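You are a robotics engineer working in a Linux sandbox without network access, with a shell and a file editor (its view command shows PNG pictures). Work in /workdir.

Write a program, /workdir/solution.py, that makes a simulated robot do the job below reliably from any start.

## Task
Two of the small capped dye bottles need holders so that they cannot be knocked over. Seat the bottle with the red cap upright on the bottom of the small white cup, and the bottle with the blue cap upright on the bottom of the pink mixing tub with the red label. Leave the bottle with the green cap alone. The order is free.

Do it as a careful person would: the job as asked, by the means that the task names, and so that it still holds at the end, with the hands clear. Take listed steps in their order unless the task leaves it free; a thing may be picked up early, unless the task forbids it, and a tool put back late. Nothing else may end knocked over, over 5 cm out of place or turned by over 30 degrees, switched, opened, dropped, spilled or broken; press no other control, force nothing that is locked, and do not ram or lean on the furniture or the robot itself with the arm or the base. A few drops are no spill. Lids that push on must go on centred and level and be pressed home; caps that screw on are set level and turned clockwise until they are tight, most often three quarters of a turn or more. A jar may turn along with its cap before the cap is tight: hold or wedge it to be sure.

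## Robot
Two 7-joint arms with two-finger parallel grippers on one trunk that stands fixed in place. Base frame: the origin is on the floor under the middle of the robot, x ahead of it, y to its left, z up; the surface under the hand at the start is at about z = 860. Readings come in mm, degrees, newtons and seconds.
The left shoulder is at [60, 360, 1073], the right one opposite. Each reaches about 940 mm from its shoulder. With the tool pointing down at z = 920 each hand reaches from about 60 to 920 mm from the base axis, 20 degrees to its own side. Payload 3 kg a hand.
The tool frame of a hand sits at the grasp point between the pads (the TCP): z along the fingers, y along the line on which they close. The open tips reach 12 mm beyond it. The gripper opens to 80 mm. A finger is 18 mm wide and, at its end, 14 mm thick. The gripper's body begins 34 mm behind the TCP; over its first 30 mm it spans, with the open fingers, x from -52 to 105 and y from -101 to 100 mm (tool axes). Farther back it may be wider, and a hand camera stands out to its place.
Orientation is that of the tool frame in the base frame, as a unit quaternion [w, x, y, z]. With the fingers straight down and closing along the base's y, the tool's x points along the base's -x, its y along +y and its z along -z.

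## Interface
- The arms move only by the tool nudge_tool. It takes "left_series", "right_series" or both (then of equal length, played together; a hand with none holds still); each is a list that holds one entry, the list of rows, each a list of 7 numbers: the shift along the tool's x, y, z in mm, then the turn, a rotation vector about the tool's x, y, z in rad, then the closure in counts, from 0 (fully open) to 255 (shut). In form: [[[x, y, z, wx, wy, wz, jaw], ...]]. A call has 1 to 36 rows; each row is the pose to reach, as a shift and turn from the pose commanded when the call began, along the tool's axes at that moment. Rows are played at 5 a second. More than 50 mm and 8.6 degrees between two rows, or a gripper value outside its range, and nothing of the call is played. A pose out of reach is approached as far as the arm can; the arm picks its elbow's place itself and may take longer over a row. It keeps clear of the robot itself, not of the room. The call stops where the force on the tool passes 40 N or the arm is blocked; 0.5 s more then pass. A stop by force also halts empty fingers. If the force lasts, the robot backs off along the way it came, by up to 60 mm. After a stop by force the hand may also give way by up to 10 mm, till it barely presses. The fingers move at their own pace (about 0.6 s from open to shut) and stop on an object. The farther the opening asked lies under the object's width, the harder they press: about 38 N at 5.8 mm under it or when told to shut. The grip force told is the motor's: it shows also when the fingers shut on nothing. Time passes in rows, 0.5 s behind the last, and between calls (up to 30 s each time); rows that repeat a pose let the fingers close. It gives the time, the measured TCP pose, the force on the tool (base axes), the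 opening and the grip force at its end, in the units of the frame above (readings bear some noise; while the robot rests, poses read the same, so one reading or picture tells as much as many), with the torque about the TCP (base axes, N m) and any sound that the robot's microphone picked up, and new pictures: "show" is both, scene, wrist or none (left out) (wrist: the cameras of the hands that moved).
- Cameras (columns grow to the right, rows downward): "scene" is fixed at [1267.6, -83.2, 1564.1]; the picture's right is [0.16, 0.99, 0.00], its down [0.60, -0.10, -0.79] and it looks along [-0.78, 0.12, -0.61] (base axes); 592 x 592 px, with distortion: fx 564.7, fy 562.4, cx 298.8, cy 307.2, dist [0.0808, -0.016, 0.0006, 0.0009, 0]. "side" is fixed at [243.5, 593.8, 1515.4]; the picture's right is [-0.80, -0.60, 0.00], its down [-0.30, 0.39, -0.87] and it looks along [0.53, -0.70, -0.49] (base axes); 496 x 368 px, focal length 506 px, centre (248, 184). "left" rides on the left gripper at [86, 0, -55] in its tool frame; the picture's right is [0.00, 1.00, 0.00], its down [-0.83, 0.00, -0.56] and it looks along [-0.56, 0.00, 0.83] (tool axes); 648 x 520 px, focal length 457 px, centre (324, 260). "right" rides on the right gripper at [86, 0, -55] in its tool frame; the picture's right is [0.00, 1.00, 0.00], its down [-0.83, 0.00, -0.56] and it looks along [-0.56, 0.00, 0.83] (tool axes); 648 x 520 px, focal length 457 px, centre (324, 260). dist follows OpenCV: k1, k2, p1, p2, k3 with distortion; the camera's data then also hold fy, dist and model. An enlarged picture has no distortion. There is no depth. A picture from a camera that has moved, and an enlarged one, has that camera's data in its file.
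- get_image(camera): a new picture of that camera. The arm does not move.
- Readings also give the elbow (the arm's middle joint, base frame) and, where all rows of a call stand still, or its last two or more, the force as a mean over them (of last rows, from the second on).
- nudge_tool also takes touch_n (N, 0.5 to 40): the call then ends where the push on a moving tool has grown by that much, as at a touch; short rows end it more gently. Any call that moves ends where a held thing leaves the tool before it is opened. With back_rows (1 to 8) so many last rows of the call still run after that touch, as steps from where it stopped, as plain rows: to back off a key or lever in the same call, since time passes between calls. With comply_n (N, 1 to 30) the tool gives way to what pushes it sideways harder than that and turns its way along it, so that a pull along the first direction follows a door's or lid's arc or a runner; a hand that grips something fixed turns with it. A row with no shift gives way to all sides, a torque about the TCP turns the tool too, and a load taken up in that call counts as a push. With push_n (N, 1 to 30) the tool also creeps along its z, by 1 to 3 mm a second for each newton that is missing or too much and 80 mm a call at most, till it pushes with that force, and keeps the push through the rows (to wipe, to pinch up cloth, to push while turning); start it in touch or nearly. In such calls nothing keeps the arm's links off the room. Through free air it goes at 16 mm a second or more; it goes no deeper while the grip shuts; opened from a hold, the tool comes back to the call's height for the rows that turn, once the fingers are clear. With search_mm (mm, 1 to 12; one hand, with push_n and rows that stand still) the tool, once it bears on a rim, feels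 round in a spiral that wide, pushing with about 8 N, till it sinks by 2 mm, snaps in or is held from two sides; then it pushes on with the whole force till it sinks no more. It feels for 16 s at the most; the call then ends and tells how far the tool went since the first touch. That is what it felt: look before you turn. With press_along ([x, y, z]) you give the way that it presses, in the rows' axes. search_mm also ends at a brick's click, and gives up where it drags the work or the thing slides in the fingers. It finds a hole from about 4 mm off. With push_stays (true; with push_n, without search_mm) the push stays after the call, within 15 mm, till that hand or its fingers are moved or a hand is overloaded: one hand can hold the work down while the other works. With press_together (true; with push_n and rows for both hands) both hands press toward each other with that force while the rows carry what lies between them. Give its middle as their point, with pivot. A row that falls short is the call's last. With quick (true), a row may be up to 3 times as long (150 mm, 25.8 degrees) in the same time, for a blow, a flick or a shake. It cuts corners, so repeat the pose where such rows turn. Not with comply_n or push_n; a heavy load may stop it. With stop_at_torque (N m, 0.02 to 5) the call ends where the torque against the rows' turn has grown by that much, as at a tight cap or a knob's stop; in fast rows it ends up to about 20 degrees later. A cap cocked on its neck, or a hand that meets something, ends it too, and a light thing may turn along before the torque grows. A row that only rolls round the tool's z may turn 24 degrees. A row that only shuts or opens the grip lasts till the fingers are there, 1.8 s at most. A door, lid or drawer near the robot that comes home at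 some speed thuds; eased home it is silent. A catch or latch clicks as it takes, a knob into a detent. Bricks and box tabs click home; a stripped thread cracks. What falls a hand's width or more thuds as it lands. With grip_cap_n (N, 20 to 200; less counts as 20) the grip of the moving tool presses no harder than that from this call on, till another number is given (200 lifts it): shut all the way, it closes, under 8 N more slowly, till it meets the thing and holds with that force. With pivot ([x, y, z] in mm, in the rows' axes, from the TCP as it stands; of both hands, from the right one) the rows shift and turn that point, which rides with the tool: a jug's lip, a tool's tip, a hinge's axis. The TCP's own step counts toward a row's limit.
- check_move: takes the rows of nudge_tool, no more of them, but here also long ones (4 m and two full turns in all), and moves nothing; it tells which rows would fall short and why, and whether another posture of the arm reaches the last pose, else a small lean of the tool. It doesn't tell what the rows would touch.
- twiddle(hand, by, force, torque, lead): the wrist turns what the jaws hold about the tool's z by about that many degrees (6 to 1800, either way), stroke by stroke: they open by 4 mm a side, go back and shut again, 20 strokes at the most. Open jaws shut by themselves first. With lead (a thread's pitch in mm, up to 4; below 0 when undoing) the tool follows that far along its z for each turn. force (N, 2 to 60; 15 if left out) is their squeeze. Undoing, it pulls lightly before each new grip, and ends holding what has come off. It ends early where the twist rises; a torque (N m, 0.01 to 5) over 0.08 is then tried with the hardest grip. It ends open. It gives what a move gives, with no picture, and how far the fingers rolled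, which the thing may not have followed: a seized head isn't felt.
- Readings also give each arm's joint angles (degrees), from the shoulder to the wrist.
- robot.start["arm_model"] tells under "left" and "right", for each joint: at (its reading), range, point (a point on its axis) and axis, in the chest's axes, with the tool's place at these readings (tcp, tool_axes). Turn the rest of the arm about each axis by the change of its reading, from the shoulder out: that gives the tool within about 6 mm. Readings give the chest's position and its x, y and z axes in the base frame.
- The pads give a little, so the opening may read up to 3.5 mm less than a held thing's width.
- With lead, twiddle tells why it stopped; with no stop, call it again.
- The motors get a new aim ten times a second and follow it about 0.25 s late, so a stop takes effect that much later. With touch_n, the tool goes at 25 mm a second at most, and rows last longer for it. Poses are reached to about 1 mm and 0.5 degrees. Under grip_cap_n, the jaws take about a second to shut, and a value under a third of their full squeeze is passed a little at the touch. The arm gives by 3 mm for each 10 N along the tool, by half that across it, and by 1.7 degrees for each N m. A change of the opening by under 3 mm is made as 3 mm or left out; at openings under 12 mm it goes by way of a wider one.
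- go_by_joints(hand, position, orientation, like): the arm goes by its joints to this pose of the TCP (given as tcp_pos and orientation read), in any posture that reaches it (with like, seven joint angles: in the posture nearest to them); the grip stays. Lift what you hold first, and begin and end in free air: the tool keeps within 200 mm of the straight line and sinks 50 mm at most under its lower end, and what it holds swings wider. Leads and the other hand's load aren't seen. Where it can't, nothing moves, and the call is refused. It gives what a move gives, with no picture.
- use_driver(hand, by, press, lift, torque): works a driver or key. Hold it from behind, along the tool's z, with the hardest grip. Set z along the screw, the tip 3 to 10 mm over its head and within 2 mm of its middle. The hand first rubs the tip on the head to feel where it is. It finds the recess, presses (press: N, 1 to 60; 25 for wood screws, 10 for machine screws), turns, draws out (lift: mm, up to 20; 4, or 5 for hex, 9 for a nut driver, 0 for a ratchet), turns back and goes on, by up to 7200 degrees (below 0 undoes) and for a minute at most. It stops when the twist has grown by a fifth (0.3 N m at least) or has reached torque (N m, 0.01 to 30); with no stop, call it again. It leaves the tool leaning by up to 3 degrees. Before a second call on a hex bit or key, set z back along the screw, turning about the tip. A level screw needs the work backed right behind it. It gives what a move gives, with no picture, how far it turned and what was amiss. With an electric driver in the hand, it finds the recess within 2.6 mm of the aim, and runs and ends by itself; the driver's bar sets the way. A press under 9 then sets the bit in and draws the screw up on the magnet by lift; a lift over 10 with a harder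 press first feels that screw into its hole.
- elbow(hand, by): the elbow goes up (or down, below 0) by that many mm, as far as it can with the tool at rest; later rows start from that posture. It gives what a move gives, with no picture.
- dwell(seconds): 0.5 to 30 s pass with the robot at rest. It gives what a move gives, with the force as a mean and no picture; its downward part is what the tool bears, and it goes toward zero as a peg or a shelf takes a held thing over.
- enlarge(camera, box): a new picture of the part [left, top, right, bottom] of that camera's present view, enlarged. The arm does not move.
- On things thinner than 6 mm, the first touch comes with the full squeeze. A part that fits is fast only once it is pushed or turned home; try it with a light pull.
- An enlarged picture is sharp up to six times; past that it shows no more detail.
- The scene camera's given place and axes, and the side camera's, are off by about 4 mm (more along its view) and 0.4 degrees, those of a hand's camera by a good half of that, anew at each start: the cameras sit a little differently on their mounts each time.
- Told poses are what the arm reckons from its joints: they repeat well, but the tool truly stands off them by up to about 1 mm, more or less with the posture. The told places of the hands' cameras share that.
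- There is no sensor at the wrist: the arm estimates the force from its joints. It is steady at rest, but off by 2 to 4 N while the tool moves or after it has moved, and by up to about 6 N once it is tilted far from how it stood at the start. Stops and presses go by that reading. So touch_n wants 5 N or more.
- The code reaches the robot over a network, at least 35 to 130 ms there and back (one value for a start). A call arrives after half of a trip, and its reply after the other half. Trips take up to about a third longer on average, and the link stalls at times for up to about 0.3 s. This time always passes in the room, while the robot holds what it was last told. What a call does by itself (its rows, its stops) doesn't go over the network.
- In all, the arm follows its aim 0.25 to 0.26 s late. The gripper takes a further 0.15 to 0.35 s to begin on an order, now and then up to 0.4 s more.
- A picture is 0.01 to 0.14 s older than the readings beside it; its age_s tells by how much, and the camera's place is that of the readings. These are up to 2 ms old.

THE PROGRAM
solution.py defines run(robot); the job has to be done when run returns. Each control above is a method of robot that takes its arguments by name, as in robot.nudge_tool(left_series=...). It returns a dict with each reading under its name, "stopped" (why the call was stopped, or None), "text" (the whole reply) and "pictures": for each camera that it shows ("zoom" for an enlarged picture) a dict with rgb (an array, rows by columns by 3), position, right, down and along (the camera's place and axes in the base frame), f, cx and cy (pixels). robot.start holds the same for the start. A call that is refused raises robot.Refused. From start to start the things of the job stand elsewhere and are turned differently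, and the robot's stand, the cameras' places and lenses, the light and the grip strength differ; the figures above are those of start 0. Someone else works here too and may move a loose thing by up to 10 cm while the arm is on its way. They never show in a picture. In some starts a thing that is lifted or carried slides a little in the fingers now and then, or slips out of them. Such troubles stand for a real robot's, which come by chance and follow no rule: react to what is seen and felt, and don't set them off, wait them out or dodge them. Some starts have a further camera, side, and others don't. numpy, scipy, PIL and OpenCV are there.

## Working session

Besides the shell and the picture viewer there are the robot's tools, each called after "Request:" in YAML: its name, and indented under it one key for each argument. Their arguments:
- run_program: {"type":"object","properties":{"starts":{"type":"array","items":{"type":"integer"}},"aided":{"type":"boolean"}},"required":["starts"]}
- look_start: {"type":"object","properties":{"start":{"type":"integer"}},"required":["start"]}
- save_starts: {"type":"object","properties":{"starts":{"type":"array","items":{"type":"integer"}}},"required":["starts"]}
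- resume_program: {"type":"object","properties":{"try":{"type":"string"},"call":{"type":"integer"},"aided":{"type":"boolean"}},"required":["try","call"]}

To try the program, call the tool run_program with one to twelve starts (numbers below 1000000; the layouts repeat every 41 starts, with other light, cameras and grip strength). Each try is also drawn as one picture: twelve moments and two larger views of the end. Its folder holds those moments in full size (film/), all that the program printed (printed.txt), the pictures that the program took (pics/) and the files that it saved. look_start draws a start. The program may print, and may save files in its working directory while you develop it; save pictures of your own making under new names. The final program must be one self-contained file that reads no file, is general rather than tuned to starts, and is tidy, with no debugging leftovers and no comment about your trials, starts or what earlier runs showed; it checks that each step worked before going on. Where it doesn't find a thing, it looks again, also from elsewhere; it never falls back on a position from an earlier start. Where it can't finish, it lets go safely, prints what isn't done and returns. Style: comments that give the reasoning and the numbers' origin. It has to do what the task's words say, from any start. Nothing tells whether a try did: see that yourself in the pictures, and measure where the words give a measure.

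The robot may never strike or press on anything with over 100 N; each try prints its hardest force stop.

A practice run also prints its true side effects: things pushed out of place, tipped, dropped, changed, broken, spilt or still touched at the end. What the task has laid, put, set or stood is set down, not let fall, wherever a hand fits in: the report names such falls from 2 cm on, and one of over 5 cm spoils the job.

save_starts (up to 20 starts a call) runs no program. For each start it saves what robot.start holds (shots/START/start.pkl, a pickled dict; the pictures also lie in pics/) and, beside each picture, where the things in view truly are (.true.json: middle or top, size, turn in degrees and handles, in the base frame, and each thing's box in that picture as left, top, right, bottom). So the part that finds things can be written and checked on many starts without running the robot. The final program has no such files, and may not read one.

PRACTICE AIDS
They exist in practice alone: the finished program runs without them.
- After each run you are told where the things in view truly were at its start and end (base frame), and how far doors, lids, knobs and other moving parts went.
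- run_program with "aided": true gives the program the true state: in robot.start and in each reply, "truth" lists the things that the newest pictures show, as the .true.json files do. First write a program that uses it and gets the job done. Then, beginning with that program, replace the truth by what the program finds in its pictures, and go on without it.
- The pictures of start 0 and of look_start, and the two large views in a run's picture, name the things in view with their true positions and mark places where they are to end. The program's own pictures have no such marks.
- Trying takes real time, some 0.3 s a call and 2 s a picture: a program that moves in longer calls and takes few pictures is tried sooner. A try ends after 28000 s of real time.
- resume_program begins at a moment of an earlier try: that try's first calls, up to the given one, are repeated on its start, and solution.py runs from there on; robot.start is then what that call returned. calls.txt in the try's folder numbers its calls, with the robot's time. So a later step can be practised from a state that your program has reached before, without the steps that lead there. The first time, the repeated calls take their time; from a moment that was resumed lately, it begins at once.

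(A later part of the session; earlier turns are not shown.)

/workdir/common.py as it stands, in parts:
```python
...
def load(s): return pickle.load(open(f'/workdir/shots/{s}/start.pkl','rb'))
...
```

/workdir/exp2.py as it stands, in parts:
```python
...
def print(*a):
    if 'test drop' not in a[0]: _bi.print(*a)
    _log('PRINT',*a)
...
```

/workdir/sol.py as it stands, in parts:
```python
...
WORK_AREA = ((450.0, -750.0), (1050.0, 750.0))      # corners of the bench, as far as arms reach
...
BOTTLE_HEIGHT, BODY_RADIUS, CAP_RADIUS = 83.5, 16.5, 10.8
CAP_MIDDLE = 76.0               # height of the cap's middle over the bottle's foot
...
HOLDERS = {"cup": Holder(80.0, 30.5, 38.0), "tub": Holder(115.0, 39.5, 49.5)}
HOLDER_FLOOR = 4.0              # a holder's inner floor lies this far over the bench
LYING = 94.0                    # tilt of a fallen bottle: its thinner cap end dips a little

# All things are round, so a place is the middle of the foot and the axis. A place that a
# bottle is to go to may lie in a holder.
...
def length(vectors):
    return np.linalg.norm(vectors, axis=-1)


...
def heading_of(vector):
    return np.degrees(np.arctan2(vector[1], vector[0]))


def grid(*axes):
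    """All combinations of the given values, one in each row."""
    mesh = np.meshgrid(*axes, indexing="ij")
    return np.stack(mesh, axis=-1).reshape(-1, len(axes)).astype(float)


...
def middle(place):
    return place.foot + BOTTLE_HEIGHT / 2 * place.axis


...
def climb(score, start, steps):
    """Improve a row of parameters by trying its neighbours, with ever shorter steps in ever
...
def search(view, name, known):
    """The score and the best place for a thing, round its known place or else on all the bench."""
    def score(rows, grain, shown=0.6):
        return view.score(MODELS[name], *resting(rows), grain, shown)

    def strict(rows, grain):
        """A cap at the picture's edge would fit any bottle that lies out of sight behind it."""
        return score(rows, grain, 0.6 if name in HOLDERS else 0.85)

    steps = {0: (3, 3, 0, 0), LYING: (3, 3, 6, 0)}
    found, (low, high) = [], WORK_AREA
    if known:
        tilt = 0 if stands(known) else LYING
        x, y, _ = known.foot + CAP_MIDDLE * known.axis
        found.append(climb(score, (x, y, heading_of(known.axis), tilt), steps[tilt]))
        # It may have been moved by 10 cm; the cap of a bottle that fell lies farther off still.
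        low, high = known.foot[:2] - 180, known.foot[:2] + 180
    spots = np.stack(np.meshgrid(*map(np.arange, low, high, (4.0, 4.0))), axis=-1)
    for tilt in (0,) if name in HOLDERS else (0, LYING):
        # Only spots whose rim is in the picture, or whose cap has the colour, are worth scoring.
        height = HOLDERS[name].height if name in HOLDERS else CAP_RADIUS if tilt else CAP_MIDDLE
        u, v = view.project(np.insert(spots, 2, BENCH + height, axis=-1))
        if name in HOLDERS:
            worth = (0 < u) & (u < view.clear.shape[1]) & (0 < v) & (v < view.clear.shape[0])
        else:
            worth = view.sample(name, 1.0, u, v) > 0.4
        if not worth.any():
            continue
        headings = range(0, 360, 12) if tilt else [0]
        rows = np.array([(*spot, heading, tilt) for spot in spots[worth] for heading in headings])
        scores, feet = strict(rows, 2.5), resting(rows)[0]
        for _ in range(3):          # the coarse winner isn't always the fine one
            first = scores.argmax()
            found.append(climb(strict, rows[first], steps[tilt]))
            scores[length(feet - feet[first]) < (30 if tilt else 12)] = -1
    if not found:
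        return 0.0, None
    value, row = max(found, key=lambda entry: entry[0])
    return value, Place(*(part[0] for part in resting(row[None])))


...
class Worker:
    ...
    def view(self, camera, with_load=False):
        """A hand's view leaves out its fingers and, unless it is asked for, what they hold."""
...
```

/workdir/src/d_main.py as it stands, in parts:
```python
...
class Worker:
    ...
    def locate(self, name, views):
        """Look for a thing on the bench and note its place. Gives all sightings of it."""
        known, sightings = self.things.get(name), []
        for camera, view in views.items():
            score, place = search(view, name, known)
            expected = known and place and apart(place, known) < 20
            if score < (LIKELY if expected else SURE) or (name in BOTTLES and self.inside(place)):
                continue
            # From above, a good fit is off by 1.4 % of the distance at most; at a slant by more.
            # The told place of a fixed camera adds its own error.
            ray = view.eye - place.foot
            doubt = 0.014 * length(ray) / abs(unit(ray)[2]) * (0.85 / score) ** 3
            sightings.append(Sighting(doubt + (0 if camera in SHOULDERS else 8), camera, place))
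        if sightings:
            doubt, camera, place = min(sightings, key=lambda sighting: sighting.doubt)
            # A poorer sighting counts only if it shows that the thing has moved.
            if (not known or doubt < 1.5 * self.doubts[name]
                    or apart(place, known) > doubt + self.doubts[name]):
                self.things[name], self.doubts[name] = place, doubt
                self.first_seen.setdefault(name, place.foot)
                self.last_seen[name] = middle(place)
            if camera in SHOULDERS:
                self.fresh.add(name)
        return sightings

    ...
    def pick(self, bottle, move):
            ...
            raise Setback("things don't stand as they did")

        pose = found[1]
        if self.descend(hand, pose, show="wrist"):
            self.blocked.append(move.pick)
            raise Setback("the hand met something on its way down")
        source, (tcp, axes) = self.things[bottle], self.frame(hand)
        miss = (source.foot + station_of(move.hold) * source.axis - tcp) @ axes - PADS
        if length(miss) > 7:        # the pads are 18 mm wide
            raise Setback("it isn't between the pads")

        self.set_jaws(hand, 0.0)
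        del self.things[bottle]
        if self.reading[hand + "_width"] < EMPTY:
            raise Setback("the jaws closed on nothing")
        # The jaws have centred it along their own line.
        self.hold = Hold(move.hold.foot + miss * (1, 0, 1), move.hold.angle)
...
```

```bash
cd /workdir && cat src/c_plan.py; cat build.sh seq.sh
```

```text
# ---------------------------------------------------------------------------------------------
# Planning. A hand's pose is a row (x, y, z, yaw, lean): the TCP, the heading that the hand
# faces with its camera behind it, and how far the fingers swing from straight down toward that
# heading. So the jaws always close along a level line. Leaning outward adds reach.
# ---------------------------------------------------------------------------------------------

SHOULDERS = {"left": np.array([60.0, 360.0, 1073.0]), "right": np.array([60.0, -360.0, 1073.0])}
REACH = 715.0                   # shoulder to wrist: 719 mm in the arm model, less a margin
YAW_RANGE = {"left": (-200, 105), "right": (-105, 200)}     # of the last joint, about the bearing
LEAST_PITCH = -30.0             # joint 6 ends at -33
TRAVEL = BENCH + 215            # from this TCP height on, a held bottle passes over the tub
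PADS = np.array([0.0, 0.0, 4.0])    # the middle of the pads, in the tool frame
SPARE = 4.0                     # the error of a place seen from afar
OPEN_IN_HOLDER = 31.0           # frees the cap, and leaves the fingers 4 mm to the cup's wall

# How a bottle sits in a hand: its foot in the tool frame, and the lean that has it upright.
Hold = namedtuple("Hold", "foot angle")
Move = namedtuple("Move", "cost hand hold skew pick goals put")

# The hand in the tool frame, from the robot's description and the scene camera's pictures.
# Points on the palm and the bulge over it, then on the box at one side and the camera at the other.
GRIPPER = np.array(
    [(side * x, y, z) for x, z in ((16, -34), (20, -42), (25, -75), (32, -105), (32, -135))
     for side in SIDES for y in np.linspace(-101, 101, 15)]
    + [(x, y, z) for x, z in ((-52, -42), (-31, -42), (-52, -82), (50, -72), (74, -58), (93, -46),
                              (107, -67)) for y in (-21, 0, 21)], dtype=float)
COLUMN = grid([0], [0], range(-240, -100, 20))      # the axis of the column that carries them
COLUMN_RADIUS, WRIST_RADIUS = 47.0, 63.0


def finger(side, opening):
    """The corners of a finger in the tool frame: 14 mm thick at its end, 26 mm near the palm."""
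    return np.array([(x, side * (opening / 2 + out), z) for x in (-9, 9)
                     for out, z in ((0, 12), (14, 12), (14, -4), (26, -24), (26, -34), (0, -34))])


def held_axis(angle):
    return direction(180, 180 - angle)


def grip_at(station, angle):
    """The hold with the middle of the pads that far from the bottle's foot."""
    return Hold(PADS - station * held_axis(angle), angle)


def station_of(hold):
    return (PADS - hold.foot) @ held_axis(hold.angle)


def by_body(hold):
    return station_of(hold) < 55


def opening_for(hold, skew=0):
    """7 mm on each side of the body or the neck; more where 18 mm wide fingers stand askew."""
    across = 48 if by_body(hold) else 40
    return min(across / np.cos(np.radians(skew)) + 18 * np.tan(np.radians(abs(skew))), 80.0)


def held_outline(hold):
    """Points on a held bottle, in the tool frame."""
    turn = np.pi * AROUND[::4, None]
    ring = np.cos(turn) * held_axis(hold.angle + 90) + np.sin(turn) * np.array([0, 1, 0])
    return np.vstack([hold.foot + height * held_axis(hold.angle) + radius * ring for height, radius
                      in ((0, BODY_RADIUS), (26, BODY_RADIUS), (52, BODY_RADIUS),
                          (BOTTLE_HEIGHT, CAP_RADIUS))])


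def fit_hold(view, bottle, hold, tcp, axes):
    """The hold as the hand's picture shows it, given the one at the grasp; None if unclear."""
    def in_tool(rows):
        """Feet and axes for rows of (slide out of the pads, shift sideways, swing about them)."""
        along = held_axis(hold.angle + rows[:, 2])
        swung = Rotation.from_euler("y", rows[:, 2:], degrees=True).apply(hold.foot - PADS)
        return PADS + swung - rows[:, :1] * along + rows[:, 1:2] * (0, 1, 0), along

    def score(rows, grain):
        feet, along = in_tool(rows)
        # Tipped as far the other side of the line of sight, a bottle looks much the same, so
        # the smaller change is favoured. Nor is it likely to have slid deeper into the hand.
        return (view.score(MODELS[bottle], tcp + feet @ axes.T, along @ axes.T, grain)
                - 0.003 * np.abs(rows[:, 2]) - np.maximum(0.005 * rows[:, 0], -0.02 * rows[:, 0]))

    rows = grid(np.arange(-6, 21, 2), (-1.5, 0, 1.5), np.arange(-90, 91, 3))
    value, row = climb(score, rows[score(rows, 1.5).argmax()], (1.5, 1, 2))
    if value < 0.45:
        return None
    row[np.abs(row) < (2.5, np.inf, 7)] = 0     # within the fit's error; the jaws centre it
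    return Hold(in_tool(row[None])[0][0], hold.angle + row[2])


def tool_axes(poses):
    yaw, lean = poses[..., 3], poses[..., 4]
    return np.stack([direction(yaw, -90 - lean), direction(yaw + 90, 90),
                     direction(yaw, 180 - lean)], axis=-1)


def placed(points, poses):
    """Points of the tool frame in the base frame, for each of the poses."""
    return poses[..., None, :3] + points @ np.swapaxes(tool_axes(poses), -1, -2)


def wrist(hand, poses):
    """The wrist's middle: by the arm model 207 mm behind the TCP and 88 mm off the tool's axis."""
    along = tool_axes(poses)[..., 2]
    behind = poses[..., :3] - 207 * along
    inward = SHOULDERS[hand] - behind
    return behind + 88 * unit(inward - (inward * along).sum(-1, keepdims=True) * along)


def wrist_pitch(hand, poses):
    """About how far joint 6 turns the fingers down from the forearm's line, with the elbow up.
    By the arm model the links are 327 and 393 mm long, and that line is 12 degrees off its link."""
    arm, along = wrist(hand, poses) - SHOULDERS[hand], tool_axes(poses)[..., 2]
    stretch = np.minimum(length(arm), REACH)
    at_wrist = np.arccos((393 ** 2 + stretch ** 2 - 327 ** 2) / (2 * 393 * stretch))
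    forearm = np.degrees(np.arccos(unit(arm)[..., 2]) + at_wrist) + 12
    outward = (along[..., :2] * unit(arm[..., :2])).sum(-1)
    return 180 - np.degrees(np.arctan2(outward, -along[..., 2])) - forearm


def nearer_hand(point):
    return "left" if point[1] > 0 else "right"


def within_reach(hand, poses):
    """The poses, drawn level toward the shoulder as far as the arm needs."""
    poses = np.array(poses, dtype=float)
    inward = unit(SHOULDERS[hand][:2] - poses[..., :2])
    for _ in range(5):
        excess = np.maximum(length(wrist(hand, poses) - SHOULDERS[hand]) - REACH, 0)
        poses[..., :2] += excess[..., None] * inward
    return poses


def at_height(poses, z):
    poses = np.array(poses, dtype=float)
    poses[..., 2] = z
    return poses


def lowest(lean, holder):
    """The lowest TCP height: the fingertips stay over the bench, the palm over a holder's rim."""
    cos, sin = np.cos(np.radians(lean)), np.abs(np.sin(np.radians(lean)))
    if holder is None:
        return BENCH + 2 + 12 * cos + 9 * sin
    return BENCH + HOLDERS[holder].height + 2 - (34 * cos - 16 * sin)


def clearance(points, things):
    """The least distance from each set of points to the things, taken as solid cylinders."""
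    least = np.full(points.shape[:-2], 999.0)
    for name, place in things.items():
        height, radius = BOTTLE_HEIGHT + 1.5, BODY_RADIUS + 1
        if name in HOLDERS:         # a seated bottle may stand out of it
            height = max(HOLDERS[name].height, height + HOLDER_FLOOR)
            radius = HOLDERS[name].rim_radius
        along = (points - place.foot) @ place.axis
        aside = length(points - place.foot - along[..., None] * place.axis)
        beyond = np.maximum(np.abs(along - height / 2) - height / 2, 0)
        least = np.minimum(least, np.hypot(np.maximum(aside - radius, 0), beyond).min(-1))
    return least


def best_pose(hand, place, hold, things, spare=0.0, near=None, skew=0):
    """The cheapest (cost, pose) in which a hand with this hold has a bottle at the place and can
    come and go from above, or None.

    A plan keeps spare mm to every limit, so that it survives a closer look. With near, only
    poses that are turned about like that one count. The hand may be askew to a lying bottle.
    """
    bearing = heading_of(place.foot - SHOULDERS[hand])
    low, high = YAW_RANGE[hand]
    if stands(place):
        turns = np.arange(low, high + 1, 5.0)
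    else:
        turns = (heading_of(place.axis) + skew - bearing) % 180 + np.arange(-360, 360, 180)
    yaws = bearing + turns[(low + spare <= turns) & (turns <= high - spare)]
    if near is not None:
        yaws = yaws[np.abs(yaws - near[3]) < 25]
    tilts = np.degrees(np.arctan2(direction(yaws - skew, 90) @ place.axis, place.axis[2]))
    poses = np.column_stack([np.zeros((len(yaws), 3)), yaws - skew, hold.angle - tilts])
    poses[:, :3] = place.foot - tool_axes(poses) @ hold.foot
    short = np.maximum(lowest(poses[:, 4], place.holder) - poses[:, 2], 0)
    poses[:, 2] += short
    poses[:, 3] += skew
    usable = ((length(wrist(hand, poses) - SHOULDERS[hand]) < REACH - spare)
              & (wrist_pitch(hand, poses) > LEAST_PITCH + spare / 2)
              & (short < 15 - spare) & (np.abs(poses[:, 4]) < 72 - spare))
    if not usable.any():
        return None
    poses, short = poses[usable], short[usable]

    # At full stretch the way up bends toward the shoulder; a holder leaves little room for that.
    ways = within_reach(hand, np.linspace(poses, at_height(poses, TRAVEL), 5))
    bend = length(ways[-1, :, :2] - poses[:, :2])
    others = {name: other for name, other in things.items() if name != place.holder}
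    fingers = [finger(side, opening_for(hold, skew)) for side in SIDES]
    parts = np.vstack([GRIPPER, held_outline(hold), *fingers])
    wrists = wrist(hand, ways)
    gaps = np.min([clearance(placed(parts, ways), others).min(0),
                   clearance(placed(COLUMN, ways), things).min(0) - COLUMN_RADIUS,
                   clearance(wrists[..., None, :], things).min(0) - WRIST_RADIUS,
                   placed(GRIPPER, poses)[..., 2].min(-1) - BENCH,
                   wrists[0, :, 2] - BENCH - WRIST_RADIUS], axis=0)
    # A point of cost is worth a mm of room; more than 25 mm of room is worth nothing more.
    turns = np.abs(poses[:, 3] - (bearing if near is None else near[3]))
    costs = (25 - np.minimum(gaps, 25) + (0.05 if near is None else 1) * turns
             + 0.15 * np.abs(poses[:, 4]) + 0.1 * bend + short + skew ** 2 / 80)
    costs[(gaps < 1 + spare) | (bend > (20 if place.holder else 90) - spare)] = np.inf
    return (costs.min(), poses[costs.argmin()]) if np.isfinite(costs.min()) else None


def best_put(hand, goals, hold, things, spare=0.0, near=None):
    """The cheapest (cost, pose, place) for goals given as (cost, place), or None."""
    best = None
    for extra, place in sorted(goals, key=lambda goal: goal[0]):
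        if best and extra > best[0]:
            break
        found = best_pose(hand, place, hold, things, spare, near)
        if found and (best is None or extra + found[0] < best[0]):
            best = (extra + found[0], found[1], place)
    return best


def moves(source, holds, goals, things):
    """All ways to take a bottle from its place to one of the goals, the cheapest first."""
    found = []
    for hand, hold in product(SHOULDERS, holds):
        # Closing jaws swing a lying bottle into line by its body, but not by its cap.
        picks = {skew: best_pose(hand, source, hold, things, SPARE, skew=skew)
                 for skew in (range(-54, 55, 18) if by_body(hold) else [0])}
        put = any(picks.values()) and best_put(hand, goals, hold, things, SPARE)
        # With its cap toward the camera a bottle shows end on, and is placed less exactly.
        unsure = 10 if hold.angle < -40 else 0
        found += [Move(pick[0] + put[0] + unsure, hand, hold, skew, pick[1], goals, put[1])
                  for skew, pick in picks.items() if pick and put]
    return sorted(found, key=lambda move: move.cost)


def seat_in(holder, things):
    return Place(things[holder].foot + HOLDER_FLOOR * UP, UP, holder)


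def area_round(feet):
    """The corners of a strip of bench for putting a bottle down, from where things stood.
    It runs through their midst: the bench's edge may be just before them, clutter behind them."""
    (near, right, _), (far, left, _) = np.min(feet, axis=0), np.max(feet, axis=0)
    centre = np.mean(feet, axis=0)[0]
    return ((max(centre - 40, near + 25), max(right - 200, -560)),
            (min(centre + 40, far - 25), min(left + 200, 560)))


def free_spots(area, source, holder, things):
    """(cost, foot) of spots in the area that have room round them and are handy for the holder."""
    (near, right), (far, left) = area
    feet = grid(np.linspace(near, far, 3), np.arange(right, left, 50), [BENCH])
    room = clearance(feet[:, None], things)
    shoulder = SHOULDERS[nearer_hand(things[holder].foot)]
    # Within 740 mm of the shoulder a hand takes a bottle without leaning.
    costs = (0.3 * np.maximum(130 - room, 0) + 0.02 * length(feet - source.foot)
             + 0.2 * np.maximum(length((feet - shoulder)[:, :2]) - 740, 0))
    return [(costs[k], feet[k]) for k in np.argsort(costs) if room[k] > 45]


def plan_upright(source, holder, things, spots):
    """Moves of a standing bottle: to its holder, or else to a spot that is handier for that."""
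    def by_cap(angle):
        """As deep on the cap as lets the foot reach the floor before the palm meets the rim.
        At least 13 mm of the cap stay between the fingers, even if it must then sink a few mm."""
        over_floor = lowest(angle, holder) + 2 - BENCH - HOLDER_FLOOR
        return grip_at(np.clip(over_floor - PADS[2] * np.cos(np.radians(angle)), 72, 78), angle)

    seat = seat_in(holder, things)
    holds = [by_cap(angle) for angle in range(-30, 37, 3)]
    leans = [abs(hold.angle) for hand, hold in product(SHOULDERS, holds)
             if best_pose(hand, seat, hold, things, SPARE)]
    if leans:
        # Leaning costs depth in the tub, so for that a far bottle is first brought nearer.
        limit = max(min(leans) + 3, 18) if holder == "tub" else max(leans)
        yield from moves(source, [hold for hold in holds if abs(hold.angle) <= limit],
                         [(0, seat)], things)
        yield from moves(source, [grip_at(72, angle) for angle in range(-40, 46, 5)],
                         [(cost, Place(foot)) for cost, foot in spots], things)


def plan_fallen(source, things, spots):
    """Moves of a lying bottle: to stand it up, or else to lay it where that can be done."""
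    def holds(*ranges):
        """The limits of the angles keep the bottle's ends 5 mm from the palm."""
        return [grip_at(station, side * angle) for station, angles in ranges
                for angle, side in product(angles, SIDES)]

    # The quarter turn that stands a bottle up is shared between the leans at the two ends.
    righting = holds((44, range(45, 66, 5)), (72, range(45, 66, 5)))
    direct = moves(source, righting, [(cost, Place(foot)) for cost, foot in spots], things)

    # A place to lay it costs what standing it up from there will cost, and 15 for the extra move.
    # One from where that can't be done either is the last resort: it is at least roomy.
    goals, hold = [], grip_at(72, 55)
    for cost, foot in spots[:20]:
        hand = nearer_hand(foot)
        put = best_pose(hand, Place(foot), hold, things, SPARE)
        for axis in direction(np.arange(0, 360, 30), LYING):
            place = Place(foot + BODY_RADIUS * UP - BOTTLE_HEIGHT / 2 * axis * (1, 1, 0), axis)
            pick = put and best_pose(hand, place, hold, things, 3 * SPARE)
            goals.append((cost + (15 + pick[0] + put[0] if pick else 200), place))
    turning = holds((25, range(64, 135, 10)), (44, range(44, 125, 10)), (72, range(44, 105, 10)))
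    return sorted(direct + moves(source, turning, goals, things), key=lambda move: move.cost)


def plan(source, holder, things, area):
    spots = free_spots(area, source, holder, things)
    if stands(source):
        return plan_upright(source, holder, things, spots)
    return plan_fallen(source, things, spots)


#!/bin/bash
# build.sh [dev] [extra file]
cd /workdir; cat src/a_head.py src/b_vision.py src/c_plan.py src/d_main.py > solution.py; cp solution.py sol.py
if [ "$1" = dev ]; then cat dev_tail.py $2 >> solution.py; fi
#!/bin/bash
for d in runs/$1_*; do echo "${d#*_}: $(grep "MOVE\|left the tool\|DROP\|Setback\|no reach" $d/log.txt | grep -v "test drop\|slipped out" | awk '/MOVE/{printf "| %s %s %s/%s%s ",substr($2,1,1),$3,$8,$10,($12!=0?"/"$12:"")} /left the tool/{printf "X(%s z%s) ",$4,$8} /DROP/{printf "D "} /Setback/{printf "S! "} /no reach/{printf "nr "}')"; done
```

```bash
cd /workdir && python - <<'EOF'
import re
p='src/c_plan.py'; s=open(p).read()
s=s.replace('''def opening_for(hold, skew=0):''','''def end_on(hold):
    """With its cap toward the hand's camera, a held bottle doesn't show how it is tilted."""
    return hold.angle < -40


def opening_for(hold, skew=0):''')
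s=s.replace('''    rows = grid(np.arange(-6, 21, 2), (-1.5, 0, 1.5), np.arange(-90, 91, 3))
''','''    if end_on(hold):
        return None
    rows = grid(np.arange(-6, 21, 2), (-1.5, 0, 1.5), np.arange(-90, 91, 3))
''')
s=s.replace('''        # With its cap toward the camera a bottle shows end on, and is placed less exactly.
        unsure = 10 if hold.angle < -40 else 0
''','''        unsure = 10 if end_on(hold) else 0
''')
open(p,'w').write(s)
p='src/d_main.py'; s=open(p).read()
s=s.replace("doubt < 1.5 * self.doubts[name]","doubt < 1.2 * self.doubts[name]")
s=s.replace("if length(miss) > 7:        # the pads are 18 mm wide","if length(miss) > 4 + self.doubts[bottle]:      # the pads reach 9 mm from their middle")
open(p,'w').write(s)
EOF
./build.sh dev; awk 'length>100' src/*.py; python -c "import sol"; cat dev_tail.py; ls runs | tail -5
```

```text
# ---- development harness (not part of the solution) ----
import pickle as _pk, time as _tm, builtins as _bi, traceback as _tb
_NM={'cherry dye bottle':'red','ocean dye bottle':'blue','moss dye bottle':'green','mixing cup':'cup','stained mixing tub':'tub'}
_LOG=open('log.txt','w'); _T={}; _N=[0,0]
def _log(*a): _bi.print(*a,file=_LOG,flush=True)
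def print(*a): _bi.print(*a); _log('PRINT',*a)
def _r(x,n=0): return np.round(np.asarray(x,float),n).tolist() if n else np.round(np.asarray(x,float)).astype(int).tolist()
_nudge=Worker.nudge
def nudge(self,hand,poses,**o):
    _N[1]+=1
    try: _nudge(self,hand,poses,**o)
    finally:
        r=self.reading
        for t in r.get('truth',[]):
            if t['name'] in _NM: _T[_NM[t['name']]]=t
        if r.get('pictures') and SAVE:
            _N[0]+=1; _pk.dump({k:v for k,v in r.items() if k!='text'}|{'all':dict(_T),'hold':self.load and tuple(self.hold),'load':self.load and self.load[:2],'mounts':self.mounts},open(f'r{_N[0]:03d}.pkl','wb'))
        fn=[f.name for f in _tb.extract_stack() if f.name in('survey','find','pick','carry','set_down','withdraw','make_room','rise','set_jaws')]
        _log(f"{r['time_s']:6.1f} n{_N[1]} r{_N[0] if r.get('pictures') else '-'} {'/'.join(fn)} {hand} {_r(self.pose(hand))} w{r[hand+'_width']} F{r[hand+'_wrist_force'][2]} {(r['stopped'] or '')[:60]}",*[l for l in r['text'].split('\n') if 'sound' in l or 'heard' in l])
Worker.nudge=nudge
_look=Worker.look
def look(self):
    old=dict(self.things); t=_tm.process_time(); _look(self); o=[]
    for n,p in self.things.items():
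        m=middle(p); e=''
        if n in _T: e=f" e{np.linalg.norm(m[:2]-_T[n]['centre'][:2]):.1f}/{self.doubts[n]:.0f}"
        if n not in old or length(middle(old[n])-m)>8: e+=f" NEW{_r(m[:2])}"+('' if stands(p) else f" lying {heading_of(p.axis):.0f}")
        if n in self.fresh or 'NEW' in e: o.append(n+e)
    if self.load:
        a=held_axis(self.hold.angle); o.append(f"HOLD st {(np.array([0,0,4])-self.hold.foot)@a:.1f} x {(self.hold.foot-[0,0,4])@held_axis(self.hold.angle+90):.1f} ang {self.hold.angle:.1f}")
        if self.load[1] in _T:
            tcp,ax=self.frame(self.load[0]); t_=_T[self.load[1]]; o.append(f"err {_r(tcp+ax@(self.hold.foot+42.5*a)-t_['centre'],1)} tilt {np.degrees(np.arccos(np.clip((ax@a)[2],-1,1))):.0f}/{t_['tilt']}")
    _log('      look',f'{_tm.process_time()-t:.1f}s',', '.join(o),'seated',sorted(self.seated))
Worker.look=look
_choose=Worker.choose
def choose(self,b,h):
    t=_tm.process_time(); m=_choose(self,b,h); g=m.goals[0][1]
    kind='seat' if g.holder else 'stand' if stands(g) else 'lay'
    _log('MOVE',b,kind,m.hand,f"cost {m.cost:.0f} st {length(m.hold.foot-[0,0,4]):.0f} ang {m.hold.angle} skew {m.skew}",_r(m.pick),_r(m.put),f'{_tm.process_time()-t:.1f}s')
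    pass
    return m
Worker.choose=choose
_can=Worker.can_reach
def can_reach(self,m):
    cm=self.robot.check_move; got=[]
    class R:
        Refused=self.robot.Refused
        def check_move(s,**k): r=cm(**k); got.append(r['text']); return r
    rb=self.robot; self.robot=R()
    try: ok=_can(self,m)
    finally: self.robot=rb
    if not ok: _log('   no reach',m.hand,_r(m.pick),_r(m.put),(got or [''])[0][:400].replace('\n',' | '))
    return ok
Worker.can_reach=can_reach
SAVE=True
015_start68
015_start69
015_start70
015_start83
015_start85
```

```bash
cd /workdir && python - <<'EOF'
p='src/d_main.py'; s=open(p).read()
s=s.replace("if length(miss) > 4 + self.doubts[bottle]:      # the pads reach 9 mm from their middle","if length(miss) > 4 + self.doubts[bottle]:      # 4 mm off is still well on the 18 mm pads")
open(p,'w').write(s)
EOF
cat exp2.py; ./build.sh dev exp2.py; awk 'length>100' src/*.py
```

```text
# ---- practice only: topple the bottle on purpose to exercise the recovery ----
_rise=Worker.rise; _D={'red':2,'blue':2}; _RNG=[]
def rise(self,hand,speed=80.0,show=None):
    if self.load and _tb.extract_stack()[-2].name=='pick' and stands(self.load.source) and _D[self.load.bottle]>0:
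        if not _RNG: _RNG.append(np.random.default_rng(int(abs(self.robot.start['left_tcp_pos'][0]*1000+self.robot.start['right_tcp_pos'][1]*10))+SEED))
        g=_RNG[0]; b=self.load.bottle; _D[b]-=1; p=self.pose(hand)
        up=p+(0,0,g.uniform(85,120),0,0); self.move(hand,up,80)
        q=up+(0,0,0,g.uniform(-50,50),g.choice([-1,1])*g.uniform(17,26))
        try: self.move(hand,q,80)
        except Setback:
            if not self.load: raise
        self.load=None; self.last_seen[b]=p[:3]; self.set_jaws(hand,45.); _log('DROP',b)
        raise Setback('(test drop)')
    return _rise(self,hand,speed,show)
Worker.rise=rise
def print(*a):
    if 'test drop' not in a[0]: _bi.print(*a)
    _log('PRINT',*a)
SEED=2
```

Request:
run_program:
  starts: [67,68,70,64]
  aided: true

```text
start 67: the program ran to its end; ended at 472 s after 134 calls; force stops 0; side effects: dye cherry broken; picture: runs/016_start67/film.png
truly, at the start (base frame, mm): cherry dye bottle middle [673.0, 187.0, 902.0], turned 158.0 degrees; mixing cup middle [790.0, 268.0, 900.0], turned -18.0 degrees; ocean dye bottle middle [721.0, 120.0, 902.0], turned -10.0 degrees; stained mixing tub middle [745.0, -21.0, 918.0], turned -71.0 degrees; moss dye bottle middle [750.0, -180.0, 902.0], turned -90.0 degrees
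truly, at the end (base frame, mm): cherry dye bottle middle [7433.0, -47402.0, -60001.0], turned -92.0 degrees; mixing cup middle [790.0, 268.0, 900.0], turned -18.0 degrees; ocean dye bottle middle [745.0, -22.0, 906.0], turned -34.0 degrees; stained mixing tub middle [745.0, -21.0, 918.0], turned -71.0 degrees; moss dye bottle middle [750.0, -180.0, 902.0], turned -90.0 degrees
truly, parts that move: frets drawer slides from 0 (shut) to 320 (open) mm: 0 at the start, 0 to 0 on the way, 0 at the end; nuts drawer slides from 0 (shut) to 320 (open) mm: 0 at the start, 0 to 0 on the way, 0 at the end; bridges drawer slides from 0 (shut) to 320 (open) mm: 0 at the start, 0 to 0 on the way, 0 at the end; knobs drawer slides from 0 (shut) to 320 (open) mm: 0 at the start, 0 to 0 on the way, 0 at the end; plates drawer slides from 0 (shut) to 320 (open) mm: 0 at the start, 0 to 0 on the way, 0 at the end; tuners drawer slides from 0 (shut) to 320 (open) mm: 0 at the start, 0 to 0 on the way, 0 at the end
Setback with the blue bottle: it slipped out of the fingers.
Not done: the red bottle isn't in the cup; no camera shows it on the bench or upright in the cup.

start 68: the program ran to its end; ended at 464 s after 140 calls; force stops 0; side effects: none; picture: runs/016_start68/film.png
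truly, at the start (base frame, mm): cherry dye bottle middle [846.0, -76.0, 902.0], turned 3.0 degrees; mixing cup middle [629.0, 105.0, 900.0], turned 93.0 degrees; ocean dye bottle middle [720.0, 49.0, 902.0], turned -77.0 degrees; stained mixing tub middle [702.0, -193.0, 918.0], turned -167.0 degrees; moss dye bottle middle [749.0, -370.0, 902.0], turned -90.0 degrees
truly, at the end (base frame, mm): cherry dye bottle middle [627.0, 106.0, 906.0], turned -113.0 degrees; mixing cup middle [629.0, 105.0, 900.0], turned 92.0 degrees; ocean dye bottle middle [702.0, -194.0, 906.0], turned 53.0 degrees; stained mixing tub middle [702.0, -193.0, 918.0], turned -167.0 degrees
truly, parts that move: frets drawer slides from 0 (shut) to 320 (open) mm: 0 at the start, 0 to 0 on the way, 0 at the end; bridges drawer slides from 0 (shut) to 320 (open) mm: 0 at the start, 0 to 0 on the way, 0 at the end; thickness gauge zero button slides from 0 (shut) to 4 (open) mm: -0 at the start, -0 to -0 on the way, -0 at the end; branding press die slides from 0 (shut) to 22 (open) mm: 0 at the start, 0 to 0 on the way, 0 at the end; branding press sliding table slides from 0 (shut) to 140 (open) mm: 0 at the start, 0 to 0 on the way, 0 at the end; nuts drawer slides from 0 (shut) to 320 (open) mm: 0 at the start, 0 to 0 on the way, 0 at the end; tuners drawer slides from 0 (shut) to 320 (open) mm: 0 at the start, 0 to 0 on the way, 0 at the end
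Setback with the red bottle: things don't stand as they did.
Both bottles stand upright in their holders.

start 70: the program ran to its end; ended at 321 s after 91 calls; force stops 0; side effects: dye cherry broken; picture: runs/016_start70/film.png
truly, at the start (base frame, mm): cherry dye bottle middle [645.0, -90.0, 902.0], turned -158.0 degrees; mixing cup middle [700.0, 266.0, 900.0], turned 147.0 degrees; ocean dye bottle middle [813.0, -350.0, 902.0], turned 23.0 degrees; stained mixing tub middle [703.0, -299.0, 918.0], turned -66.0 degrees; moss dye bottle middle [700.0, -441.0, 902.0], turned -90.0 degrees
truly, at the end (base frame, mm): cherry dye bottle middle [7344.0, -47426.0, -59967.0], turned -148.0 degrees; mixing cup middle [700.0, 266.0, 900.0], turned 147.0 degrees; ocean dye bottle middle [773.0, -319.0, 874.0], turned 92.0 degrees; stained mixing tub middle [693.0, -294.0, 918.0], turned -70.0 degrees
truly, parts that move: frets drawer slides from 0 (shut) to 320 (open) mm: 0 at the start, 0 to 0 on the way, 0 at the end; bridges drawer slides from 0 (shut) to 320 (open) mm: 0 at the start, 0 to 0 on the way, 0 at the end; tuners drawer slides from 0 (shut) to 320 (open) mm: 0 at the start, 0 to 0 on the way, 0 at the end; plates drawer slides from 0 (shut) to 320 (open) mm: 0 at the start, 0 to 0 on the way, 0 at the end
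Setback with the blue bottle: it slipped out of the fingers.
Not done: the red bottle isn't in the cup; no camera shows it on the bench or upright in the cup.
Not done: the blue bottle isn't in the tub; no hand can get it there.

start 64: the program ran to its end; ended at 678 s after 203 calls; force stops 0; side effects: none; picture: runs/016_start64/film.png
truly, at the start (base frame, mm): cherry dye bottle middle [823.0, -243.0, 902.0], turned 81.0 degrees; mixing cup middle [631.0, -55.0, 900.0], turned -7.0 degrees; ocean dye bottle middle [653.0, -225.0, 902.0], turned 106.0 degrees; stained mixing tub middle [715.0, -350.0, 918.0], turned -42.0 degrees
truly, at the end (base frame, mm): cherry dye bottle middle [630.0, -56.0, 906.0], turned 85.0 degrees; mixing cup middle [631.0, -55.0, 900.0], turned -7.0 degrees; ocean dye bottle middle [716.0, -280.0, 904.0], turned -151.0 degrees; stained mixing tub middle [715.0, -352.0, 918.0], turned -43.0 degrees
truly, parts that move: frets drawer slides from 0 (shut) to 320 (open) mm: 0 at the start, 0 to 0 on the way, 0 at the end; bridges drawer slides from 0 (shut) to 320 (open) mm: 0 at the start, 0 to 0 on the way, 0 at the end; nuts drawer slides from 0 (shut) to 320 (open) mm: 0 at the start, 0 to 0 on the way, 0 at the end; knobs drawer slides from 0 (shut) to 320 (open) mm: 0 at the start, 0 to 0 on the way, 0 at the end; plates drawer slides from 0 (shut) to 320 (open) mm: 0 at the start, 0 to 0 on the way, 0 at the end
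Setback with the red bottle: it slipped out of the fingers.
Setback with the red bottle: it slipped out of the fingers.
Setback with the red bottle: it slipped out of the fingers.
Setback with the red bottle: it slipped out of the fingers.
Setback with the blue bottle: it slipped out of the fingers.
Setback with the blue bottle: it slipped out of the fingers.
Setback with the blue bottle: it slipped out of the fingers.
Setback with the blue bottle: it slipped out of the fingers.
Not done: the blue bottle isn't in the tub; no camera shows it on the bench or upright in the tub.
```

```bash
cd /workdir && ./seq.sh 016; grep -n "MOVE blue" runs/016_start64/log.txt | tail -3; tail -n 75 runs/016_start64/log.txt | cut -c1-190 | head -60
```

```text
start64: | r seat 72/0 D nr nr nr nr nr | r lay 25/104/54 X(pick/rise/rise z986,) | r lay 44/94/18 X(pick/rise/rise z956,) | r lay 44/94 | r stand 72/55 | r seat 72/0 D | r stand 72/55 X(pick/rise/rise z923,) | r stand 72/55 | r seat 72/0 X(pick/rise/rise z1001,) | r seat 72/0 | b seat 77/0 D | b stand 72/55 | b seat 77/0 X(pick/rise z1044,) | b seat 77/0 X(pick/rise/rise z991,) | b seat 77/0 X(pick/rise/rise z1014,) | b seat 77/0 X(carry z1075,) 
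start67: | r seat 72/0 D | b seat 78/3 D | b lay 25/104/18 | b stand 72/55 X(pick/rise/rise z924,) | b stand 72/55 | b seat 77/0 D | b stand 72/55 | b seat 77/0 
start68: | r seat 72/12 D | r lay 44/-74/-18 S! | r stand 44/-65 | r seat 72/0 D | r lay 25/104/18 | r stand 72/55 | r seat 72/0 | b seat 77/0 D | b lay 25/104/18 | b stand 72/55 | b seat 77/0 D | b stand 72/55 | b seat 77/0 
start70: | r seat 72/0 D | r seat 72/0 D | b seat 78/-6 D | b seat 77/0 X(pick/rise z1012,) 
198:MOVE blue seat right cost 0 st 77 ang 0 skew 0 [724, -158, 941, 17, 0] [715, -352, 945, 1, 0] 0.5s
209:MOVE blue seat right cost 0 st 77 ang 0 skew 0 [720, -159, 941, 17, 0] [715, -352, 945, 1, 0] 0.5s
220:MOVE blue seat right cost 0 st 77 ang 0 skew 0 [721, -149, 941, 18, 0] [715, -352, 945, 1, 0] 0.5s
      look 0.9s cup e3.8/3 seated ['red']
 527.3 n145 r- find/make_room left [421, 501, 1251, 0, 0] w79.6 F0.4 
 529.6 n146 r84 find right [636, -305, 1149, 5, 0] w79.6 F1.3 
      look 1.0s tub e0.8/5, green e2.5/5 seated ['red']
 533.5 n147 r85 find right [671, -364, 1150, 56, 0] w79.6 F0.6 
      look 0.9s cup e3.8/3, tub e1.2/4 seated ['red']
 539.0 n148 r86 find right [660, -241, 1150, -45, 0] w79.6 F0.4 
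      look 1.1s tub e1.4/5, green e2.5/5 seated ['red']
 542.7 n149 r87 find/survey right [520, -280, 1329, 0, 0] w79.6 F-0.2 
      look 1.1s cup e3.8/3, tub e1.4/5, green e2.5/5 seated ['red']
 546.4 n150 r88 find/survey left [518, 280, 1331, 0, 0] w79.6 F-1.0 
      look 0.8s cup e3.8/3 seated ['red']
 550.0 n151 r89 find/survey right [560, -419, 1249, 50, 0] w79.6 F1.1 
      look 1.1s cup e3.8/3, tub e1.4/5, green e2.5/5 seated ['red']
 553.9 n152 r90 find/survey left [560, 420, 1250, -50, 0] w79.6 F1.1 
      look 0.9s  seated ['red']
 559.2 n153 r91 find/survey right [559, -201, 1250, -40, 0] w79.6 F-0.2 
      look 1.0s cup e3.8/3, tub e1.4/5, green e2.5/5 seated ['red']
 564.7 n154 r92 find/survey left [559, 199, 1250, 40, 0] w79.6 F0.8 
      look 0.7s  seated ['red']
 568.4 n155 r93 find/survey left [430, 200, 1200, -15, 0] w79.6 F1.1 
      look 0.8s cup e3.8/3 seated ['red']
 572.2 n156 r94 find/survey right [430, -200, 1200, 15, 0] w79.6 F0.3 
      look 0.9s cup e3.8/3, tub e1.4/5 seated ['red']
 575.9 n157 r- find/make_room left [418, 500, 1250, 0, 0] w79.6 F0.8 
 578.4 n158 r95 find right [637, -306, 1150, 6, 0] w79.6 F1.0 
      look 0.9s tub e1.8/4, green e2.0/6 seated ['red']
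 582.1 n159 r96 find right [670, -364, 1150, 55, 0] w79.6 F-0.3 
      look 0.9s cup e3.8/3, tub e1.6/4 seated ['red']
 587.7 n160 r97 find right [660, -241, 1150, -45, 0] w79.6 F1.3 
      look 1.0s tub e1.6/4, green e2.0/6 seated ['red']
 591.3 n161 r98 find/survey right [520, -279, 1331, 0, 0] w79.6 F0.8 
      look 1.1s cup e3.8/3, tub e1.6/4, green e2.0/6 seated ['red']
 595.0 n162 r99 find/survey left [520, 280, 1330, 0, 0] w79.6 F1.3 
      look 0.9s cup e3.8/3 seated ['red']
 598.8 n163 r100 find/survey left [561, 420, 1250, -50, 0] w79.6 F0.6 
      look 0.9s  seated ['red']
 602.6 n164 r101 find/survey right [561, -420, 1249, 50, 0] w79.6 F1.3 
      look 1.1s cup e3.8/3, tub e1.6/4, green e2.0/6 seated ['red']
 608.1 n165 r102 find/survey right [560, -200, 1250, -40, 0] w79.6 F0.6 
      look 1.1s cup e3.8/3, tub e1.6/4, green e2.0/6 seated ['red']
 613.6 n166 r103 find/survey left [560, 200, 1250, 40, 0] w79.6 F0.7 
      look 0.8s  seated ['red']
 617.5 n167 r104 find/survey left [430, 200, 1200, -15, 0] w79.6 F-0.5 
      look 0.9s cup e3.8/3 seated ['red']
 621.4 n168 r105 find/survey right [430, -199, 1200, 15, 0] w79.6 F0.3 
      look 1.1s cup e3.8/3, tub e1.6/4 seated ['red']
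 624.6 n169 r106 survey right [520, -281, 1330, 0, 0] w79.6 F0.1 
      look 1.1s cup e3.8/3, tub e1.6/4, green e2.0/6 seated ['red']
 627.8 n170 r107 survey left [520, 280, 1330, 0, 0] w79.6 F0.8 
      look 0.9s cup e3.8/3 seated ['red']
 631.3 n171 r- find/make_room left [420, 500, 1250, 0, 0] w79.6 F0.1 
 633.8 n172 r108 find right [636, -304, 1149, 5, 0] w79.6 F1.0 
      look 1.2s tub e2.1/4, green e2.0/6 seated ['red']
 637.8 n173 r109 find right [671, -364, 1150, 56, 0] w79.6 F0.8 
      look 1.0s cup e3.8/3, tub e1.6/4 seated ['red']
 643.4 n174 r110 find right [659, -241, 1150, -44, 0] w79.6 F1.3 
      look 1.1s tub e1.6/4, green e2.0/6 seated ['red']
 647.1 n175 r111 find/survey right [520, -280, 1330, 0, 0] w79.6 F0.0 
      look 1.2s cup e3.8/3, tub e1.6/4, green e2.0/6 seated ['red']
```

View /workdir/runs/016_start64/film.png

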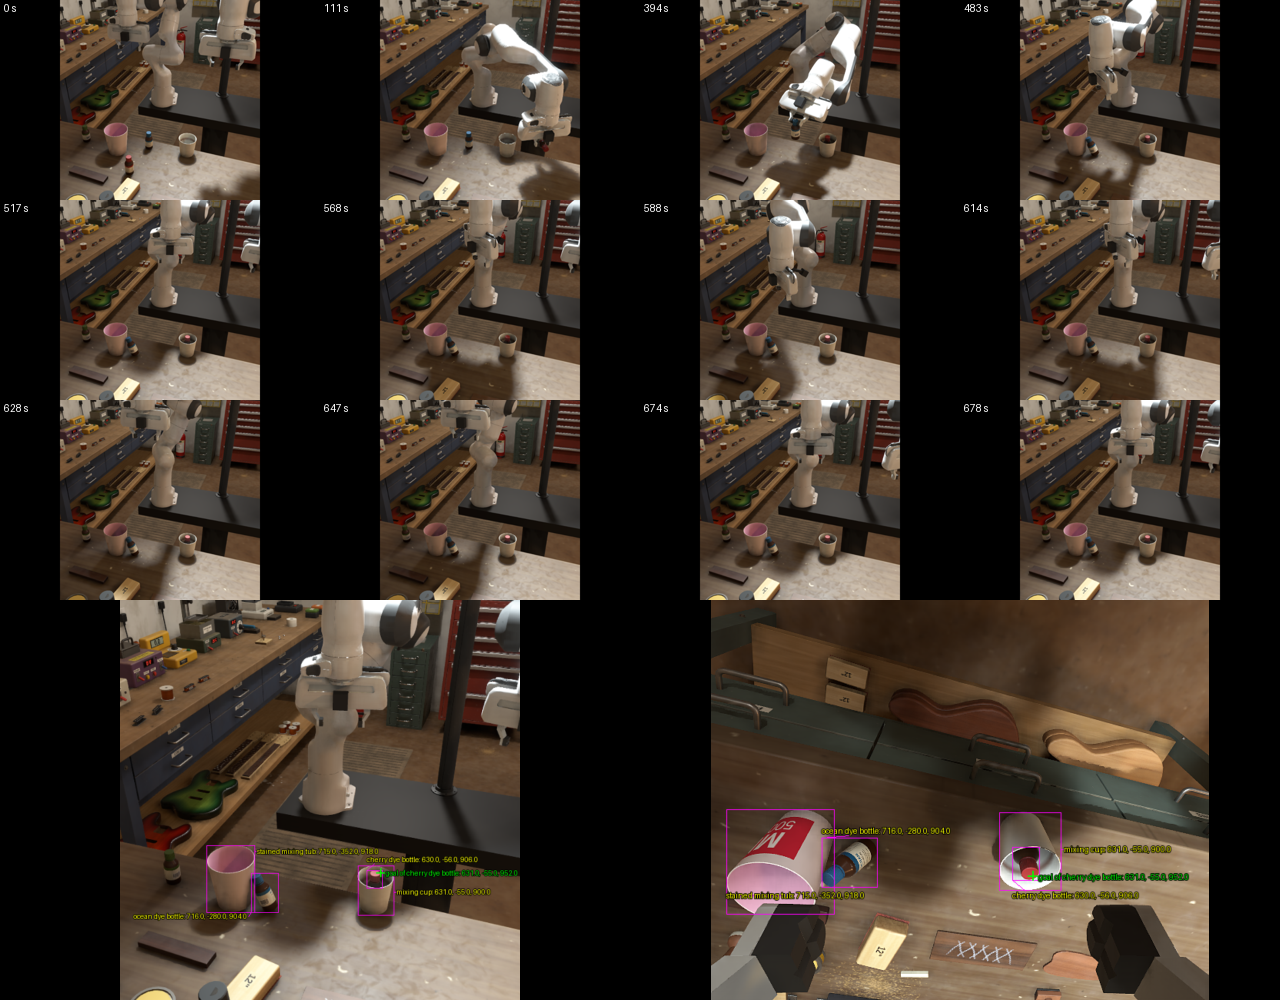

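```bash
cd /workdir && python - <<'EOF'
p='src/b_vision.py'; s=open(p).read()
old=s[s.index("    steps = {0: (3, 3, 0, 0), LYING"):s.index("        # It may have been moved by 10 cm")]
new='''    def refine(scoring, row):
        """A leaning bottle has one more way to fit what is there, so it has to fit better."""
        leans = row[3] not in (0, LYING)
        value, row = climb(scoring, row, (3, 3, 6 if row[3] else 0, 5 if leans else 0))
        return value - 0.08 * leans, row

    found, (low, high) = [], WORK_AREA
    if known:
        x, y, _ = known.foot + CAP_MIDDLE * known.axis
        tilt = round(np.degrees(np.arccos(known.axis[2])))
        found.append(refine(score, (x, y, heading_of(known.axis), tilt)))
'''
s=s.replace(old,new)
s=s.replace("for tilt in (0,) if name in HOLDERS else (0, LYING):","for tilt in (0,) if name in HOLDERS else (0, LEANING, LYING):")
s=s.replace("""        height = HOLDERS[name].height if name in HOLDERS else CAP_RADIUS if tilt else CAP_MIDDLE
""","""        cap_height = BODY_RADIUS * np.sin(np.radians(tilt)) + CAP_MIDDLE * np.cos(np.radians(tilt))
        height = HOLDERS[name].height if name in HOLDERS else cap_height
""")
s=s.replace("found.append(climb(strict, rows[first], steps[tilt]))","found.append(refine(strict, rows[first]))")
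open(p,'w').write(s)
p='src/a_head.py'; s=open(p).read()
s=s.replace('''its thinner cap end dips a little
''','''its thinner cap end dips a little
LEANING = 35.0                  # first guess for one that has come to rest against something
''')
open(p,'w').write(s)
EOF
./build.sh; awk 'length>100' src/*.py; cat replay.py; cat > t_lean.py <<'EOF'
import pickle,sys,time,numpy as np
from sol import *
d='runs/016_start64/'
for k in range(80,104):
    r=pickle.load(open(f'{d}r{k:03d}.pkl','rb'))
    w=Worker.__new__(Worker); w.reading=r; w.load=None; w.mounts=r['mounts']
    t=r['all']['blue']; o=[]
    for cam in r['pictures']:
        t0=time.time(); s,p=search(w.view(cam),'blue',None)
        if p: o.append(f"{cam} {s:.2f} tilt {np.degrees(np.arccos(p.axis[2])):.0f} h {heading_of(p.axis):.0f} e {np.linalg.norm(middle(p)-t['centre']):.0f} {time.time()-t0:.1f}s")
    print(k,t['tilt'],' | '.join(o))
EOF
python t_lean.py
```

```text
import sys,glob,pickle,numpy as np,time,cv2
cv2.setNumThreads(1)
from sol import *
from multiprocessing import Pool
def one(d):
    w=Worker.__new__(Worker); w.things={};w.doubts={};w.first_seen={};w.last_seen={};w.seated=set();w.load=None; out=[];E=[];H=[]
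    for f in sorted(glob.glob(d+'/r*.pkl')):
        r=pickle.load(open(f,'rb')); w.reading=r; w.mounts=r['mounts']; T=r['all']
        if r['stopped']:
            if r['load'] or 'left the tool' in r['stopped']: w.things={k:v for k,v in w.things.items() if k not in JOBS}; w.load=None
            continue
        if r['load']:
            if not w.load: w.hold=Hold(*r['hold']); w.load=Load(*r['load'],None,None,w.hold)
            w.things.pop(r['load'][1],None)
        else: w.load=None
        old=dict(w.things); w.look(); now={x['name'] for x in r.get('truth',[])}
        for n,p in w.things.items():
            if n in T and T[n]['name'] in now and old.get(n) is not p:
                e=np.linalg.norm(middle(p)[:2]-T[n]['centre'][:2]); E.append((e,w.doubts[n]))
                if e>w.doubts[n]+2: out.append(f"{f[5:-4]} {n} e{e:.1f}/{w.doubts[n]:.1f} {'' if stands(p) else 'lying'}")
        if w.load and T[w.load.bottle]['name'] in now:
            tcp,ax=w.frame(w.load.hand); a=held_axis(w.hold.angle); t=T[w.load.bottle]
            e=np.linalg.norm(tcp+ax@(w.hold.foot+42.5*a)-t['centre']); H.append(e)
            if e>5: out.append(f"{f[5:-4]} hold e{e:.1f} st {station_of(w.load.hold):.0f}->{station_of(w.hold):.0f} ang {w.load.hold.angle:.0f}->{w.hold.angle:.0f}")
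    return out,E,H
if __name__=='__main__':
    D=[d for p in sys.argv[1:] for d in sorted(glob.glob(f'runs/{p}*'))]
    with Pool(2) as P: R=P.map(one,D,1)
    for o,_,_ in R:
        for l in o: print(l)
    E=np.array([e for r in R for e in r[1]]); H=np.array([e for r in R for e in r[2]])
    print(len(E),np.percentile(E[:,0],[50,90,99,100]).round(1),len(H),np.percentile(H,[50,90,99,100]).round(1))
80 24 scene 0.59 tilt 23 h -89 e 10 0.6s | left 0.38 tilt 94 h -67 e 32 0.3s
81 24 scene 0.66 tilt 35 h -111 e 8 0.4s | right 0.80 tilt 24 h -100 e 2 0.3s
82 24 scene 0.61 tilt 43 h -117 e 8 0.5s | right 0.75 tilt 24 h -94 e 2 0.2s
83 24 scene 0.62 tilt 29 h -106 e 9 0.4s | left 0.54 tilt 51 h -158 e 827 0.3s
84 24 scene 0.56 tilt 30 h -110 e 9 0.3s | right 0.75 tilt 24 h -99 e 2 0.2s
85 24 scene 0.65 tilt 36 h -112 e 9 0.3s
86 24 scene 0.64 tilt 34 h -112 e 8 0.4s | right 0.85 tilt 23 h -99 e 2 0.3s
87 24 scene 0.61 tilt 22 h -88 e 10 0.4s | right 0.74 tilt 24 h -97 e 3 0.2s
88 24 scene 0.60 tilt 28 h -105 e 9 0.4s | left 0.55 tilt 51 h -158 e 829 0.3s
89 24 scene 0.65 tilt 38 h -115 e 8 0.4s | right 0.40 tilt 34 h -131 e 10 0.2s
90 24 scene 0.65 tilt 36 h -113 e 9 0.5s | left 0.51 tilt 50 h 177 e 795 0.2s
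91 24 scene 0.59 tilt 25 h -99 e 9 0.5s | right 0.73 tilt 24 h -99 e 2 0.2s
92 24 scene 0.58 tilt 25 h -94 e 9 0.4s | left 0.46 tilt 52 h 180 e 782 0.3s
93 24 scene 0.58 tilt 26 h -102 e 9 0.5s | left 0.34 tilt 94 h -67 e 36 0.3s
94 24 scene 0.65 tilt 34 h -112 e 8 0.5s | right 0.80 tilt 24 h -106 e 2 0.3s
95 24 scene 0.57 tilt 19 h -80 e 11 0.4s | right 0.76 tilt 24 h -98 e 2 0.2s
96 24 scene 0.65 tilt 36 h -112 e 9 0.4s
97 24 scene 0.65 tilt 36 h -112 e 8 0.4s | right 0.84 tilt 23 h -99 e 2 0.3s
98 24 scene 0.60 tilt 26 h -98 e 9 0.4s | right 0.75 tilt 24 h -98 e 3 0.3s
99 24 scene 0.61 tilt 28 h -103 e 9 0.5s | left 0.56 tilt 51 h -158 e 829 0.4s
100 24 scene 0.60 tilt 43 h -116 e 8 0.5s | left 0.55 tilt 50 h 176 e 796 0.2s
101 24 scene 0.65 tilt 36 h -113 e 9 0.6s | right 0.35 tilt 94 h 35 e 33 0.2s
102 24 scene 0.59 tilt 23 h -89 e 10 0.6s | right 0.75 tilt 23 h -103 e 2 0.3s
103 24 scene 0.59 tilt 26 h -99 e 9 0.5s | left 0.47 tilt 52 h -179 e 782 0.4s
```

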